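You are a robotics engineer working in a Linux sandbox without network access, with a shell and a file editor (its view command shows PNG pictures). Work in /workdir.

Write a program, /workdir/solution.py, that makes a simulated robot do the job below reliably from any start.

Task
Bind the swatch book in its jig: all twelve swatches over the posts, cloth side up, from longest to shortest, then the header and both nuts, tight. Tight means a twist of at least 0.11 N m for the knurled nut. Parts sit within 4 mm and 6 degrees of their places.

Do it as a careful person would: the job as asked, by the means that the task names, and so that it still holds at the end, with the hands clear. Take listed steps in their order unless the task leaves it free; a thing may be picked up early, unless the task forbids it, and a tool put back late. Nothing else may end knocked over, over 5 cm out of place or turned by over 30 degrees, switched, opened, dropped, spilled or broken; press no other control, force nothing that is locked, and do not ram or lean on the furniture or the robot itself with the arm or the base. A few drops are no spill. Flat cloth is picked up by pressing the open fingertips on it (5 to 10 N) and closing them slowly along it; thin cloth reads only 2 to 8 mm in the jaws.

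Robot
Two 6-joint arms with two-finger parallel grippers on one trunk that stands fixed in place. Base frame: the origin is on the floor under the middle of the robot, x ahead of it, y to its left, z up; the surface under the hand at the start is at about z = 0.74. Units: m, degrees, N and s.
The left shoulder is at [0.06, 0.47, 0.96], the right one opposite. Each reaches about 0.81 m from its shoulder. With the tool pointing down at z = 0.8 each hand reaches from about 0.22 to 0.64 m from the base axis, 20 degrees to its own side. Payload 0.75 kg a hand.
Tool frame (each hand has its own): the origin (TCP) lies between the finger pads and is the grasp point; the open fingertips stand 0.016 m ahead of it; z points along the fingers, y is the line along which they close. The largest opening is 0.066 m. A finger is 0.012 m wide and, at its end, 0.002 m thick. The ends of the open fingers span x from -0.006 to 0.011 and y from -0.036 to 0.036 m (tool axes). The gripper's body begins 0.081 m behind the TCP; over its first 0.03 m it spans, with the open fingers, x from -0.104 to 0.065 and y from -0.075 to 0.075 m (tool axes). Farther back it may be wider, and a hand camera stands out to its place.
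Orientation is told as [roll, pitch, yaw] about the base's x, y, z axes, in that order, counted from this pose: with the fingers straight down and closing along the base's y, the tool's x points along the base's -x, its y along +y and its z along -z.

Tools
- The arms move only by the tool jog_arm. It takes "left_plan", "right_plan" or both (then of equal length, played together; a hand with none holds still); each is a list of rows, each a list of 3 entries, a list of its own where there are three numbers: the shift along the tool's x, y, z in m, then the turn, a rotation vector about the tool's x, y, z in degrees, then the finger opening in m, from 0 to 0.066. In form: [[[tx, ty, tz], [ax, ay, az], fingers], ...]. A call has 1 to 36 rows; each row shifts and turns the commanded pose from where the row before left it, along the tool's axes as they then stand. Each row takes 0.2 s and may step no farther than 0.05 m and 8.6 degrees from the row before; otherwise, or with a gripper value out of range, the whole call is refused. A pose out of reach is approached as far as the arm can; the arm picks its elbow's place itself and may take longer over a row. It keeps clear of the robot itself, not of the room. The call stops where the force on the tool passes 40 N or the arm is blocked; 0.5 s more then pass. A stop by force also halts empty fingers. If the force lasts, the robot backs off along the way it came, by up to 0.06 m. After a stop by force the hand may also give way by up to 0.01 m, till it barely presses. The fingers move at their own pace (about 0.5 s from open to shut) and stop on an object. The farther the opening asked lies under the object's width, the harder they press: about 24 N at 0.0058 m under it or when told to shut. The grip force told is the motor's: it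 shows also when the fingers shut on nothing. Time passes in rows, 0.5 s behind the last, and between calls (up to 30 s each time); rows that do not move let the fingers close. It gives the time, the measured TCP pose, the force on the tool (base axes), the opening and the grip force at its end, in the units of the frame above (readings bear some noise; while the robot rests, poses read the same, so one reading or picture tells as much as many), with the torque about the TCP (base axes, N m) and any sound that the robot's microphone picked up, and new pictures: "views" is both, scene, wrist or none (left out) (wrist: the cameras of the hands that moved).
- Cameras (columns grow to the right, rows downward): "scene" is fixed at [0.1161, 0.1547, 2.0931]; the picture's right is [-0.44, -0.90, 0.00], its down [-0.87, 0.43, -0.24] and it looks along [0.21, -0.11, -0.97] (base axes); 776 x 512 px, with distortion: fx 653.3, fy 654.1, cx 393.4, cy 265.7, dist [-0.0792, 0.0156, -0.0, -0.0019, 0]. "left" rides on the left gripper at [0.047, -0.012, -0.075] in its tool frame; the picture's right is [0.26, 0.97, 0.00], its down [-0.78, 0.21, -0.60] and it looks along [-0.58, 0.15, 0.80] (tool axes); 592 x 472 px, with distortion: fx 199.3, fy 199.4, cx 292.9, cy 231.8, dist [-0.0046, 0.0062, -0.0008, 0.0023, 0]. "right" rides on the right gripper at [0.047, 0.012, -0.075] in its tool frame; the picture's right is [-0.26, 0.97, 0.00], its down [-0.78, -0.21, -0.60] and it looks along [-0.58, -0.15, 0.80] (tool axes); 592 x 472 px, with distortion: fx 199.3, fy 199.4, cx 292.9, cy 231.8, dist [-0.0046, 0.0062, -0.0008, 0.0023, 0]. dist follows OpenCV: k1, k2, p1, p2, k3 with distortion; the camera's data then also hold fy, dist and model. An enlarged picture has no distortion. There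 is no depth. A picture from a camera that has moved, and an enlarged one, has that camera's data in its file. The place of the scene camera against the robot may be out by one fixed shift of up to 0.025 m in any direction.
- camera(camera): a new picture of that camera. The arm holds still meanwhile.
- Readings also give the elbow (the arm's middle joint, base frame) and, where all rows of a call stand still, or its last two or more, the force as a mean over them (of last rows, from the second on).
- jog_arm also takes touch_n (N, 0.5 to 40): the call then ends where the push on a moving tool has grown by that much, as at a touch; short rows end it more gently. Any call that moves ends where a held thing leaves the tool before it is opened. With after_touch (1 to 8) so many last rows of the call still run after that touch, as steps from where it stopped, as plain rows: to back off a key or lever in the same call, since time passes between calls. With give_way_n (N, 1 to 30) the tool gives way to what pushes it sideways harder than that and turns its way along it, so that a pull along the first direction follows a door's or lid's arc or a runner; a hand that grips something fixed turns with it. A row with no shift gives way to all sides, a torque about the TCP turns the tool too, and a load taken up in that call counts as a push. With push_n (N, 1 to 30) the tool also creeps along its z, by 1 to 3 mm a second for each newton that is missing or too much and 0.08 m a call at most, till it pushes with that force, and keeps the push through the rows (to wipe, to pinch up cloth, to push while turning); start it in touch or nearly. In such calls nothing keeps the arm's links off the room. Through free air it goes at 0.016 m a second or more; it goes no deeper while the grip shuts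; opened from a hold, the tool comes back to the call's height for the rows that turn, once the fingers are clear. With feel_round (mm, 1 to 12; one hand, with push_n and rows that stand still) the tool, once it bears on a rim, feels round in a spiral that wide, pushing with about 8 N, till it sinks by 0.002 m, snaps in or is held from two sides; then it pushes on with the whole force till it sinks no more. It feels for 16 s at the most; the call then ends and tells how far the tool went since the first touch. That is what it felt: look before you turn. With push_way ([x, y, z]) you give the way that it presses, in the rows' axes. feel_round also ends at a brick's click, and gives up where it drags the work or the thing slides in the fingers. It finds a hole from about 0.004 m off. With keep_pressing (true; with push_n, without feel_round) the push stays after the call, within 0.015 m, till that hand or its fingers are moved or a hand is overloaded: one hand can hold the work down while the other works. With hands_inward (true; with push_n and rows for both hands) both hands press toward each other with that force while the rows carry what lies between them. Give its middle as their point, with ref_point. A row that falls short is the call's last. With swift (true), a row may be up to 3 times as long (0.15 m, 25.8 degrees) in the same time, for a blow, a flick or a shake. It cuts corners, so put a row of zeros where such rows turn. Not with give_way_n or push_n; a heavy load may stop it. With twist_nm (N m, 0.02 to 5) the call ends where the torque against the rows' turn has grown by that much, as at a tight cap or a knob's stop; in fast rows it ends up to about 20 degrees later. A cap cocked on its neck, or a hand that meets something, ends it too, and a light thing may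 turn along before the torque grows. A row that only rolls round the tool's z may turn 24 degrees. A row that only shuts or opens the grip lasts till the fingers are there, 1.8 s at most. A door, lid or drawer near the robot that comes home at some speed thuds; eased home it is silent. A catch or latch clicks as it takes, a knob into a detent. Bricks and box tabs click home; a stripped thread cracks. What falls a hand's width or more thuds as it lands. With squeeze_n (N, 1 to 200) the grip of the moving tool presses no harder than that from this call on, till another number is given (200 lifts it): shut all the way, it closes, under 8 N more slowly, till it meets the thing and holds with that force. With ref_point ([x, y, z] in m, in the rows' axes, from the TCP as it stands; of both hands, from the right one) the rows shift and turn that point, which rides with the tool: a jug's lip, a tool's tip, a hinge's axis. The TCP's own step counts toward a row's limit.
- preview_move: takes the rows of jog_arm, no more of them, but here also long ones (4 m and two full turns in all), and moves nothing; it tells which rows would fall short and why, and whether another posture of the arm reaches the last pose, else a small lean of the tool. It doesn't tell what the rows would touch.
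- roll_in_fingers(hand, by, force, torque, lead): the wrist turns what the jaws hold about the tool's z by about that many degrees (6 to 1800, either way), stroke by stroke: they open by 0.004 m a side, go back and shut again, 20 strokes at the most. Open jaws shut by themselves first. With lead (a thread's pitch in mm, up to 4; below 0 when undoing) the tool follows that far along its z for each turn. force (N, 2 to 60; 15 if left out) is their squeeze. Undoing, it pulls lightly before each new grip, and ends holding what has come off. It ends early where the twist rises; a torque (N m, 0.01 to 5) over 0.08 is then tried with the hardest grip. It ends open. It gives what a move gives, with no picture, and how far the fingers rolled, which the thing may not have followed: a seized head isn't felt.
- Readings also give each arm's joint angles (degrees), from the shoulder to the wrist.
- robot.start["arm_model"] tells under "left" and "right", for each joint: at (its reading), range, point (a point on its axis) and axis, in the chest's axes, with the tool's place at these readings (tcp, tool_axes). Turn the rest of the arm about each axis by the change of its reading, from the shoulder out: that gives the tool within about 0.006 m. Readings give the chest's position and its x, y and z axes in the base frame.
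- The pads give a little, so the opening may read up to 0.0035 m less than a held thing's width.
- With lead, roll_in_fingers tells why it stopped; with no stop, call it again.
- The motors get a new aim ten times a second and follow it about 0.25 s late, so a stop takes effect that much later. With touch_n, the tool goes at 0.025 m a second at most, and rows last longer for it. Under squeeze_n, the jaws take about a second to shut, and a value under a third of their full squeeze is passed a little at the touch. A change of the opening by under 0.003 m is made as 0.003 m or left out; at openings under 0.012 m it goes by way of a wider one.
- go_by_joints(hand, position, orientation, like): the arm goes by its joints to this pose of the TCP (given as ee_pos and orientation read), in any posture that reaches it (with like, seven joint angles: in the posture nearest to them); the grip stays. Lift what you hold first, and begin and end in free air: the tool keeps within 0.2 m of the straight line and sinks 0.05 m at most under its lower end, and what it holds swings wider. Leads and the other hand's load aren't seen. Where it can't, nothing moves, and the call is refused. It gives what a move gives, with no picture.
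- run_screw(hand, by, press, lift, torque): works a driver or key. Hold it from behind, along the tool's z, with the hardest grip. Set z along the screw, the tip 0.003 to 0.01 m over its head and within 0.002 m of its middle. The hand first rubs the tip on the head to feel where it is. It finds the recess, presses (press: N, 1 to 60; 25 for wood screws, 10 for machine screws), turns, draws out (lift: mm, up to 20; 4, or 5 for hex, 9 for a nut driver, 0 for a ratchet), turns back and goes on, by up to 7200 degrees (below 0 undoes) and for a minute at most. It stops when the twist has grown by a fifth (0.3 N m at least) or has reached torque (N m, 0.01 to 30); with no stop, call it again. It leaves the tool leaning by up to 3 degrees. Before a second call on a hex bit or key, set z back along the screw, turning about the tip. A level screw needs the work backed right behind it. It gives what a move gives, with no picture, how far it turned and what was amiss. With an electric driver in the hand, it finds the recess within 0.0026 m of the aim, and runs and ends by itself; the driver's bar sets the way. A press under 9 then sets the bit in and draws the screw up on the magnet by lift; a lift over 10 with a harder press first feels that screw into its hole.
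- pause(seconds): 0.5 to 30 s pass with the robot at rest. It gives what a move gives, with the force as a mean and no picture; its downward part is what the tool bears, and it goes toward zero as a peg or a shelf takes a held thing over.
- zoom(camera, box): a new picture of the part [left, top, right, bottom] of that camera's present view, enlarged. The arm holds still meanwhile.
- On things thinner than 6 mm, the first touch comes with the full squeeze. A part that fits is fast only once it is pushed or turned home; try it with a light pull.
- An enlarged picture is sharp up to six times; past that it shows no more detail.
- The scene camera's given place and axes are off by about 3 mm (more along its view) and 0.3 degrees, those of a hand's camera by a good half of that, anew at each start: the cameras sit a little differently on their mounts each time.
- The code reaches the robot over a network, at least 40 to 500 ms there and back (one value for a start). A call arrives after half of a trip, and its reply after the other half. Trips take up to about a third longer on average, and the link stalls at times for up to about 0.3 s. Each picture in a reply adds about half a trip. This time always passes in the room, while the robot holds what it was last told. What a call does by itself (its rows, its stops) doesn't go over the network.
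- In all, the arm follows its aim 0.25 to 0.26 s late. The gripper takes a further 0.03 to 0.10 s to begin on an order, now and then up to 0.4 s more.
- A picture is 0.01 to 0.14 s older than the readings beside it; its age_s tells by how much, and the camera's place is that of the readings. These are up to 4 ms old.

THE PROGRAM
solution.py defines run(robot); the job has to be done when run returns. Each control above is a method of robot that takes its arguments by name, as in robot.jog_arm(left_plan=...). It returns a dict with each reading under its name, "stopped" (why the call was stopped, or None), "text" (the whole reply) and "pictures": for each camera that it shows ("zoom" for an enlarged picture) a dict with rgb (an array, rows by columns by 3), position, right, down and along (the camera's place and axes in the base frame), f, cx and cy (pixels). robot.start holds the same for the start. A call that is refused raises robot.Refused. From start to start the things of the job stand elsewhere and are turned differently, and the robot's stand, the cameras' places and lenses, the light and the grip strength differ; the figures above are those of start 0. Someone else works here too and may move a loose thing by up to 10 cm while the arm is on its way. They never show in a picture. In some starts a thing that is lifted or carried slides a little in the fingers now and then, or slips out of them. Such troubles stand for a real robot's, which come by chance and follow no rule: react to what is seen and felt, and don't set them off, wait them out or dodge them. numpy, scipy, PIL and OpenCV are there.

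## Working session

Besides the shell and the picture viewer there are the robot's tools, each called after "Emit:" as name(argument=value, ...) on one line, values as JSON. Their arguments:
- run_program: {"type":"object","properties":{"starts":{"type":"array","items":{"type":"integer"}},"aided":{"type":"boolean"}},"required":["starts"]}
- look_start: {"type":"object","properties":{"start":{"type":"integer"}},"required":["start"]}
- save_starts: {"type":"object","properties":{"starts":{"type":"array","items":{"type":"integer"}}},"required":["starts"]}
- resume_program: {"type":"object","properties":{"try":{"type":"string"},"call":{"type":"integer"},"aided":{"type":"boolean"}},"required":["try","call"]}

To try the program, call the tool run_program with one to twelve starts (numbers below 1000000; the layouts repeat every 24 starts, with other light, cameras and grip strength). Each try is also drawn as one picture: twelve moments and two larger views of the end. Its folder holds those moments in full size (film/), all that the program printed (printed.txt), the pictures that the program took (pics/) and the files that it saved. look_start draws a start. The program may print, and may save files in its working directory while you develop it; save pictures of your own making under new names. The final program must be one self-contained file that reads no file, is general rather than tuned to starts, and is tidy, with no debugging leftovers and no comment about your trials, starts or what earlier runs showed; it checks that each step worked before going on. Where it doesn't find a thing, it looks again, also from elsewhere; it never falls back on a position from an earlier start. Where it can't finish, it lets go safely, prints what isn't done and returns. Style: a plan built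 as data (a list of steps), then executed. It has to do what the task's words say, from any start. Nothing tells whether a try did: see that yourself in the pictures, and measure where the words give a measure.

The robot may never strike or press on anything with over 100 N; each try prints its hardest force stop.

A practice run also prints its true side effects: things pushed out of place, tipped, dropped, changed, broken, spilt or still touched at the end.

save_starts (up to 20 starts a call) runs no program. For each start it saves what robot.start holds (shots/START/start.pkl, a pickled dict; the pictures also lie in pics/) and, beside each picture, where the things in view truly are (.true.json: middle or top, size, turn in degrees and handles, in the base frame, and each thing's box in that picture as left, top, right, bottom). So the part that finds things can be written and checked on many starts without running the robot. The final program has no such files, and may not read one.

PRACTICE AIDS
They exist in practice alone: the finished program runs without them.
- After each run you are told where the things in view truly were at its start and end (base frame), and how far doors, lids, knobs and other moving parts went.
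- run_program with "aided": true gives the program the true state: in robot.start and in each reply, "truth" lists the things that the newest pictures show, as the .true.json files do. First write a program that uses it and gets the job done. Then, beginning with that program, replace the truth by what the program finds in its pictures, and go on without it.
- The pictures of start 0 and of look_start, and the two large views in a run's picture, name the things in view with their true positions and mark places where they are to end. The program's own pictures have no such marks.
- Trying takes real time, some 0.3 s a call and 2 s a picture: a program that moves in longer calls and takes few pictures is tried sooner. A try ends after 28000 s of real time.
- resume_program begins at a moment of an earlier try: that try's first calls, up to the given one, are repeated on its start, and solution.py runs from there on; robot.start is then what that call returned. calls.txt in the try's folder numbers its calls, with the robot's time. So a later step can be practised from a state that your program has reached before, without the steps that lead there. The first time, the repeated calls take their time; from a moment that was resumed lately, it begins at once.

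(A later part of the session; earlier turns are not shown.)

```bash
cd /workdir && cat src/j_job.py dev/dbg.py dev/t_all.py dev/build.sh; cat dev/fits.py dev/show.py; ls runs | tail -20; df -h /workdir /tmp
```

```text
# ---------------------------------------------------------------- the job

class Job:
    """The robot's two arms and its table; each method is a step, which raises Trouble if it did not work."""

    def __init__(self, robot):
        self.arms = [Arm(robot, name) for name in ("left", "right")]
        self.table = Table(robot)
        self.working = None       # the arm that is not parked

    def use(self, arm):
        """Parks the other arm, so that this one has the table to itself."""
        if self.working not in (None, arm):
            travel(self.working, park_pose(self.working))
        self.working = arm
        return arm

    def clear_the_view(self):
        for arm in self.arms:
            arm.swing_to(arm.posture(park_pose(arm)))

    def survey(self):
        self.use(None)
        self.table.survey()

    def calibrate(self, arm):
        calibrate(self.use(arm), self.table)

    def leg_at_posts(self, part):
        leg = cheapest(final_legs(self.arms, self.table, Room(self.arms, self.table, part), part))
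        self.use(leg.arm)
        return replace(leg, grasp=leg.hold)

    def look_at_posts(self, part):
        """Looks whether a part is on the posts already; tells whether it is."""
        table, leg = self.table, self.leg_at_posts(part)
        arm, seat = leg.arm, table.seat(part)
        if part.kind == "nut":
            seat = level(*seat[:3, 3], arm.azimuth(seat))
        arm.opening = OPEN
        travel(arm, arm.pulled_in(raised(seat @ leg.hold, POST_TOP + 0.025)))
        if part.kind != "nut":
            return look_at_stack(arm, table, part, table.posts)
        part.to_go = RUN_DOWN
        part.placed = gap_under(arm, table, part) is not None
        return part.placed

    def find(self, part):
        """Looks for a part from above, on the posts, and with each hand, till its place is known."""
        if part.T is None:
            self.survey()
        is_next = all(other.placed for other in self.table.parts[:self.table.parts.index(part)])
        if is_next and (part.T is None or self.table.over_posts(part)):
            self.look_at_posts(part)
        for arm in self.arms:
            if part.T is None:
                look_around(self.use(arm), self.table, part)
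        if part.T is None:
            raise Trouble("%s is not to be found" % part.name)

    def carry(self, leg):
        note("== LEG", leg.part.name, leg.arm.name, "cost %.1f" % leg.cost, "lean %.0f" % (np.arccos(-leg.hold[2, 2]) / DEG), show(leg.part.T), "STOP " + show(leg.stop) if leg.stop is not None else "")
        self.use(leg.arm)
        take(self.table, leg)
        if leg.stop is not None:
            set_down(leg.arm, leg.stop)
        elif leg.part.kind == "nut":
            start_nut(leg.arm, self.table)
        else:
            thread(leg.arm, self.table)

    def free_small_parts(self):
        """Takes nuts and header aside if the stack would later be in the way of the hand that fetches them."""
        arms, table = self.arms, self.table
        for _ in range(4):
            legs = (way_aside(arms, table, part) for part in table.nuts + [table.header] if part.T is not None and gets_shut_in(arms, table, part))
            leg = next(filter(None, legs), None)
            if leg is None:
                return
            self.carry(leg)

    def put_on(self, part):
        """Brings a part onto the posts."""
        for _ in range(6):
            if not part.placed:
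                self.find(part)
            if part.placed:
                return
            if self.table.caught(part):
                ease_home(self.table, self.leg_at_posts(part))
            else:
                self.carry(next_leg(self.arms, self.table, part))
        raise Trouble("%s does not get home" % part.name)

    def screw_down(self, nut):
        self.put_on(nut)
        leg = self.leg_at_posts(nut)
        run_down(leg.arm, self.table, nut, leg.hold)

    def tighten(self, nut, nips):
        self.put_on(nut)
        leg = self.leg_at_posts(nut)
        tighten(leg.arm, self.table, nut, leg.hold, nips)

    def check_book(self):
        self.use(None)
        wrong = self.table.out_of_order()
        if wrong:
            raise Trouble("not to be seen in the stack: " + ", ".join(part.name for part in wrong))

    def withdraw(self):
        """Empties the working hand and parks it."""
        if self.working is not None:
            empty_hand(self.working)
        self.use(None)

    def start_afresh(self):
        self.withdraw()
        self.table.survey()


@dataclass
class Step:
    what: str
    action: callable
    args: tuple = ()
    needed: bool = True


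def make_plan(job):
    table = job.table
    plan = [Step("take the arms out of the camera's view", job.clear_the_view), Step("find the parts", job.survey)]
    plan += [Step("locate the %s hand" % arm.name, job.calibrate, (arm,)) for arm in job.arms]
    plan += [Step("look the table over", job.survey), Step("clear the ground round the jig", job.free_small_parts, needed=False)]
    plan += [Step("put %s over the posts" % part.name, job.put_on, (part,)) for part in table.swatches + [table.header]]
    for nut in table.nuts:
        plan += [Step("screw %s down" % nut.name, job.screw_down, (nut,)), Step("tighten %s" % nut.name, job.tighten, (nut, 3))]
    plan += [Step("retighten %s" % table.nuts[0].name, job.tighten, (table.nuts[0], 1)), Step("check the book", job.check_book)]
    return plan


def attempt(job, step, tries=5):
    """Does a step; after a mishap, starts afresh from what the table then shows. Tells whether it worked."""
    for count in range(tries):
        try:
            if count:
                job.start_afresh()
            note("==== STEP", step.what, count)
            step.action(*step.args)
            return True
        except Exception as trouble:
            print("Trouble with the step '%s': %s" % (step.what, trouble))
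            note("!!!!", traceback.format_exc(limit=-3) if not isinstance(trouble, Trouble) else repr(trouble))
    return False


def run(robot):
    job = Job(robot)
    plan = make_plan(job)
    while plan and (attempt(job, plan[0]) or not plan[0].needed):
        plan.pop(0)
    attempt(job, Step("take the hands clear", job.withdraw), 3)
    print("Not done: " + "; ".join(step.what for step in plan) if plan else "The book is bound.")
# ---- development only
import pickle, traceback
np.set_printoptions(precision=4, suppress=True, linewidth=200)
LOG = []; STATE = {'n': 0, 't': 0, 'pics': 0}; FITS = []
NOTES = []
class Spy:
    def __init__(s, robot):
        s._r = robot; s.start = robot.start; s.Refused = robot.Refused; s.truth = robot.start.get('truth')
    def __getattr__(s, name):
        def call(**k):
            r = getattr(s._r, name)(**k); STATE['n'] += 1; STATE['t'] = r.get('time', STATE['t'])
            LOG.append((STATE['n'], name, k, {a: (b if a != 'pictures' else {c: {x: y for x, y in p.items() if x != 'rgb'} for c, p in b.items()}) for a, b in r.items()}))
            STATE['pics'] += len(r.get('pictures') or {})
            if r.get('truth'): s.truth = r['truth']
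            if 'heard' in r.get('text', '') or 'sound' in r.get('text', ''): note('SOUND', [l for l in r['text'].split('\n') if 'heard' in l or 'sound' in l])
            return r
        return call
def note(*a):
    NOTES.append('%d t%.0f ' % (STATE['n'], STATE['t']) + ' '.join(str(x) for x in a))
def dump(**more):
    pickle.dump(LOG, open('log.pkl', 'wb')); open('notes.txt', 'w').write('\n'.join(NOTES) + '\n')
    pickle.dump(FITS, open('fits.pkl', 'wb'))
    if more: pickle.dump(more, open('more.pkl', 'wb'))
def mm(v): return np.round(np.array(v) * 1000, 1)
def show(T): return '%s yaw %.1f tilt %s' % (mm(T[:3, 3]), heading(T) / DEG, np.round(T[:2, 2] / DEG, 1))
def dshow(d): return '%s %s' % (mm(d[:3]), np.round(np.array(d[3:]) / DEG, 1))
def freeze(arms, table):
    import zlib
    A = [{k: v for k, v in a.__dict__.items() if k not in ('robot', 'reply', 'lens', 'held')} for a in arms]
    B = {k: v for k, v in table.__dict__.items() if k not in ('robot', 'swatches', 'header', 'nuts', 'parts', 'overhead')}
    L = [{k: v for k, v in a.lens.__dict__.items() if k not in ('img',)} for a in arms]
    held = [table.parts.index(a.held) if a.held else None for a in arms]
    open('state_%d.bin' % STATE['n'], 'wb').write(zlib.compress(pickle.dumps((A, B, L, held, [p.__dict__ for p in table.parts]))))
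def thaw(robot, blob):
    import zlib, base64
    A, B, L, held, P = pickle.loads(zlib.decompress(base64.b64decode(blob)))
    table = Table(robot); table.__dict__.update(B); arms = []
    for p, d in zip(table.parts, P): p.__dict__.update(d)
    for a, l, h in zip(A, L, held):
        arm = Arm.__new__(Arm); arm.__dict__.update(a); arm.robot = robot
        arm.lens = View.__new__(View); arm.lens.__dict__.update(l); arm.held = None if h is None else table.parts[h]; arms.append(arm)
    return arms, table

def _record(name):
    import zlib
    inner = globals()[name]
    def wrapped(view, part, *a, **k):
        item = dict(n=STATE['n'], pic=STATE['pics'], name=name, T=view.T.copy(), covered=zlib.compress(view.covered.tobytes()), hand=getattr(view, 'hand', None),
                    part=(part.kind, part.name, part.length, part.thick) if isinstance(part, Part) else part, a=a, k=k)
        r = inner(view, part, *a, **k); item['result'] = r.T if isinstance(r, Fit) else r; FITS.append(item)
        return r
    globals()[name] = wrapped
for _n in ('locate', 'fit_posts'):
    if _n in globals(): _record(_n)

def TRUE_NUT(arm):
    L = [t for t in (getattr(arm.robot, 'truth', None) or []) if t['name'].startswith('knurled')]
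    L = sorted(L, key=lambda t: np.hypot(t['centre'][0] - arm.pose[0, 3] - .011, t['centre'][1] - arm.pose[1, 3] - .005))
    return (L[0]['centre'], L[0]['yaw'], L[0]['tilt']) if L else ''

_Job, _attempt, _run = Job, attempt, run
def attempt(job, step, *a):
    if step.what.startswith(('screw', 'put swatch 1 ', 'put the header', 'tighten')): freeze(job.arms, job.table)
    ok = _attempt(job, step, *a); dump(); return ok
def run(robot):
    try: _run(Spy(robot))
    finally: dump(); print('calls', STATE['n'], 'time', STATE['t'])
#!/bin/bash
# usage: build.sh [test file] [state file] -> solution.py
cd /workdir; cat src/*.py > solution.py
if [ -n "$1" ]; then cat dev/dbg.py "$1" >> solution.py; fi
if [ -n "$2" ]; then echo "BLOB = '$(base64 -w0 $2)'" >> solution.py; fi
cat src/*.py dev/dbg.py > dev/sol.py
python3 -m py_compile solution.py
import sys; sys.path.insert(0,'/workdir/dev')
from replay import *
import zlib, sol
def pics(run):
    fs=[f for f in glob.glob(run+'/pics/*.png') if not f.split('/')[-1].startswith('000_')]
    return sorted(fs,key=lambda f:int(f.split('/')[-1].split('_')[0]))
def view_of(run,it,fs=None):
    v=View(load((fs or pics(run))[it['pic']-1])); v.T=it['T']; v.hand=it['hand']
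    v.covered=np.frombuffer(zlib.decompress(it['covered']),np.uint8).reshape(v.height,v.width).copy(); return v
def items(run): return pickle.load(open(run+'/fits.pkl','rb'))
def draw(v,part,Ts,scale=1):
    img=cv2.resize(v.img*(1-.3*v.covered[...,None]),None,fx=scale,fy=scale,interpolation=cv2.INTER_CUBIC)
    for T,c in zip(Ts,[(0,255,0),(255,0,0),(0,255,255)]):
        for e,_,_ in edges_of(v,part,T)(T):
            for u in v.project(e[:,:3],T): cv2.circle(img,tuple(np.clip((u+.5)*scale,-999,9999).astype(int).tolist()),1,c,-1)
    return img
def state(run,n):
    import base64
    return thaw(None, base64.b64encode(open(f'{run}/state_{n}.bin','rb').read()))
def heightpic(tb,v,part=None,box=(.2,.72,-.2,.35),scale=1):
    xs,ys=np.arange(box[0],box[1],CELL),np.arange(box[2],box[3],CELL)
    im=v.patch(shift(z=TABLE),xs,ys)[0]; pts=v.patch(shift(z=TABLE),xs,ys)[2]
    h=np.clip((tb.heights(part)[cells(pts)]-TABLE)/.025,0,1)
    im2=im*.6; im2[...,2]+=h*150
    return np.hstack([im[::-1,::-1],im2[::-1,::-1]])
def surveys(run): return [int(f.split('/')[-1].split('_')[0]) for f in pics(run) if 'scene' in f]
"""show.py run:call[:kind] ... -> /tmp/m.png with the first locate() of these calls (green expected, red result)"""
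import sys; sys.path.insert(0,'/workdir/dev')
from fits import *
out=[]
for a in sys.argv[1:]:
    a=a.split(':'); run=glob.glob('runs/'+a[0].replace('_','_start'))[0]; fs=pics(run)
    for it in items(run):
        if it['name']=='locate' and it['n']==int(a[1]) and (len(a)<3 or it['part'][0]==a[2]):
            v=view_of(run,it,fs); part=Part(*it['part'])
            im=draw(v,part,[it['a'][0],it['result']]); cv2.putText(im,':'.join(a),(5,20),0,.6,(255,255,0),2); out.append(im); break
save(grid(out,3 if len(out)>4 else 2),scale=.85 if len(out)>4 else 1)
026_start16
026_start19
026_start2
026_start21
026_start22
026_start23
026_start5
026_start7
027_start51
027_start53
027_start54
027_start65
028_start72
028_start73
028_start74
028_start76
028_start79
028_start80
028_start81
028_start82
Filesystem      Size  Used Avail Use% Mounted on
/dev/vda        252G  3.8G   78G   5% /
/dev/vda        252G  3.8G   78G   5% /
```

```bash
cd /workdir && cp -r src /tmp/src_bak5 && dev/build.sh dev/t_all.py && grep -n "header\|NUT\|!!!!\|====" runs/028_start76/notes.txt | sed -n 1,200p | grep -v "STEP put swatch" | tail -n 45 | cut -c1-200; cat dev/replay.py | head -60
```

```text
636:699 t1118   NUT [ 3.7  0.5 10.5] to go 9.0 [1. 1.] [1.   0.93] ([0.479, 0.1, 0.835], 143.0, 0)
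639:704 t1130   header [-3.7 -0.3 -5.2] [-0.4  0.1 -1. ] [0.67 0.7 ] [0.   0.59]
640:704 t1130   NUT [4.3 1.1 8.3] to go 8.9 [1. 1.] [1. 1.] ([0.479, 0.1, 0.834], 23.0, 0)
641:704 t1130 !!!! Trouble('the right nut is not on its post')
642:714 t1137 ==== STEP screw the right nut down 1
643:723 t1152   header [0.3 0.8 1. ] [-0.1 -0.2 -1.1] [0.  0.7] [0.   0.91]
644:723 t1152   NUT [-1.   0.9  4.2] to go 6.0 [1. 1.] [1.   0.93] ([0.479, 0.1, 0.834], 23.0, 0)
645:725 t1156   header [0.  1.3 0.8] [-0.2 -0.4 -1.2] [0.   0.73] [0.   0.96]
646:725 t1156   NUT [ 0.8 -0.2  2.3] to go 4.5 [1. 1.] [1. 1.] ([0.479, 0.1, 0.834], 23.0, 0)
647:727 t1158   header [-3.4  0.6 -6.7] [-0.2  0.2 -1. ] [0.79 0.7 ] [0.   0.67]
648:727 t1158   NUT [3.9 0.6 9.9] to go 2.6 [1. 1.] [0.92 1.  ] ([0.479, 0.1, 0.834], 23.0, 0)
652:733 t1170   header [-4.2 -0.  -4.6] [-0.1 -0.1 -1.1] [0.67 0.7 ] [0.06 0.67]
653:733 t1170   NUT [4.9 1.3 7.2] to go 8.3 [1. 1.] [1. 1.] ([0.479, 0.101, 0.834], -100.0, 0)
654:733 t1170 !!!! Trouble('the right nut is not on its post')
655:743 t1177 ==== STEP screw the right nut down 2
656:752 t1192   header [0.2 1.2 1. ] [-0.1 -0.3 -1.1] [0.   0.71] [0. 1.]
657:752 t1192   NUT [-0.   0.3  2.8] to go 6.0 [1. 1.] [0.96 0.96] ([0.479, 0.101, 0.834], -100.0, 0)
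658:754 t1196   header [0.  1.5 0.8] [-0.2 -0.4 -1.2] [0.   0.74] [0.   0.94]
659:754 t1196   NUT [ 0.9 -0.3  2. ] to go 3.1 [1. 1.] [1. 1.] ([0.479, 0.101, 0.834], -100.0, 0)
660:756 t1197   header [-2.6  0.4 -6.2] [-0.2  0.  -1.1] [0.62 0.7 ] [0.   0.59]
661:756 t1197   NUT [3.5 0.8 8.9] to go 2.3 [1. 1.] [1. 1.] ([0.479, 0.101, 0.834], -100.0, 0)
664:761 t1208   header [-3.3  0.6 -6.4] [-0.5 -0.1 -1.2] [0.71 0.7 ] [0.   0.74]
665:761 t1208   NUT [4.1 0.6 8.7] to go 7.3 [1. 1.] [1.   0.96] ([0.479, 0.101, 0.834], 147.0, 0)
666:761 t1208 !!!! Trouble('the right nut is not on its post')
667:771 t1216 ==== STEP screw the right nut down 3
668:780 t1231   header [-0.   0.9  1.1] [-0.2 -0.3 -1.2] [0.   0.71] [0. 1.]
669:780 t1231   NUT [-0.9  0.7  3.4] to go 6.0 [1. 1.] [0.96 0.93] ([0.479, 0.101, 0.834], 147.0, 0)
670:782 t1234   header [-0.   1.6  1.1] [-0.3 -0.3 -1.3] [0.   0.73] [0.   0.94]
671:782 t1234   NUT [ 0.9 -0.3  1.6] to go 3.7 [1. 1.] [1. 1.] ([0.479, 0.101, 0.834], 147.0, 0)
672:784 t1236   header [-3.3  0.6 -6.5] [-0.7  0.4 -0.9] [0.75 0.7 ] [0.   0.63]
673:784 t1236   NUT [3.9 0.6 8.7] to go 1.9 [1. 1.] [1. 1.] ([0.479, 0.101, 0.834], 147.0, 0)
676:789 t1247   header [-4.4  0.2 -4.1] [-0.4  0.2 -1. ] [0.58 0.7 ] [0.   0.59]
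677:789 t1247   NUT [4.6 1.5 6.1] to go 7.1 [1. 1.] [1. 1.] ([0.479, 0.101, 0.833], 27.0, 0)
678:789 t1247 !!!! Trouble('the right nut is not on its post')
679:799 t1254 ==== STEP screw the right nut down 4
680:808 t1269   header [-0.3  1.1  1.1] [-0.1 -0.2 -1.1] [0.04 0.71] [0. 1.]
681:808 t1269   NUT [-1.1  0.8  3.4] to go 6.0 [1. 1.] [1.   0.93] ([0.479, 0.101, 0.833], 27.0, 0)
682:810 t1272   header [-0.7  1.9  0.7] [-0.3 -0.3 -1.3] [0.   0.71] [0.   0.98]
683:810 t1272   NUT [ 0.7 -0.3  1.4] to go 3.7 [1. 1.] [1.   0.93] ([0.479, 0.101, 0.833], 27.0, 0)
684:812 t1274   header [-3.5  0.7 -6.4] [-0.4  0.2 -1. ] [0.62 0.7 ] [0.   0.65]
685:812 t1274   NUT [3.9 0.7 8.6] to go 1.7 [1. 1.] [0.96 0.96] ([0.479, 0.101, 0.833], 27.0, 0)
688:817 t1285   header [-4.1  0.4 -5.1] [-0.1  0.2 -1. ] [0.62 0.7 ] [0.07 0.59]
689:817 t1285   NUT [4.3 1.  7.2] to go 6.9 [1. 1.] [0.96 1.  ] ([0.479, 0.101, 0.833], -98.0, 0)
690:817 t1285 !!!! Trouble('the right nut is not on its post')
691:817 t1285 ==== STEP take the hands clear 0
import sys, glob, json, pickle
sys.path.insert(0,'/workdir/dev')
from pic import load
from sol import *
np.set_printoptions(precision=2, suppress=True, linewidth=200)
class Fake:
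    """replays the pictures of a run in order"""
    def __init__(s, run, first=1):
        s.fs=[f for f in sorted(glob.glob(run+'/pics/*.png')) if int(f.split('/')[-1].split('_')[0])>=first]; s.fs.sort(key=lambda f:int(f.split('/')[-1].split('_')[0]))
    def camera(s,camera): return {'pictures':{camera:load(s.fs.pop(0))}}
    def zoom(s,camera,box): return {'pictures':{'zoom':load(s.fs.pop(0))}}
def truth(s):
    return json.load(open(f'/workdir/shots/{s%24}/pics/000_scene.true.json'))['things']
def true_pose(t):
    T=level(*t['centre'][:2],t['foot_top_z'][1],np.radians(t['yaw']+90))
    return T if 'nut' in t['name'] else T@shift(t['size'][1]/2-.012)
SURVEYS=sorted(glob.glob('/workdir/runs/01[01]_start*'))
def num(run): return int(run.split('start')[1].split('/')[0])
def save(img,name='/tmp/m.png',scale=1):
    img=np.clip(img,0,255).astype(np.uint8)
    if scale!=1: img=cv2.resize(img,None,fx=scale,fy=scale,interpolation=cv2.INTER_AREA if scale<1 else cv2.INTER_CUBIC)
    cv2.imwrite(name,img[...,::-1] if img.ndim==3 else img)
def grid(ims,cols):
    h=max(i.shape[0] for i in ims); w=max(i.shape[1] for i in ims)
    out=np.zeros((h*((len(ims)+cols-1)//cols),w*cols,3),np.float32)
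    for k,i in enumerate(ims):
        if i.ndim==2: i=np.repeat(i[...,None],3,2)
        out[k//cols*h:k//cols*h+i.shape[0],k%cols*w:k%cols*w+i.shape[1]]=i
    return out
```

```bash
cd /workdir && ls runs/028_start76 | head -40; ls shots 2>/dev/null | head -40 | tr '\n' ' '
```

```text
calls.txt
film
film.png
fits.pkl
log.pkl
notes.txt
pics
printed.txt
solution.py
state_426.bin
state_465.bin
state_54.bin
state_584.bin
state_605.bin
0 1 10 11 12 13 14 15 16 17 18 19 2 20 21 22 23 3 4 5 6 7 8 9 
```

```bash
cd /workdir && python3 dev/show.py 028_76:780:header 028_76:782:header 028_76:784:header 028_76:789:header
```

```text
(no output)
```

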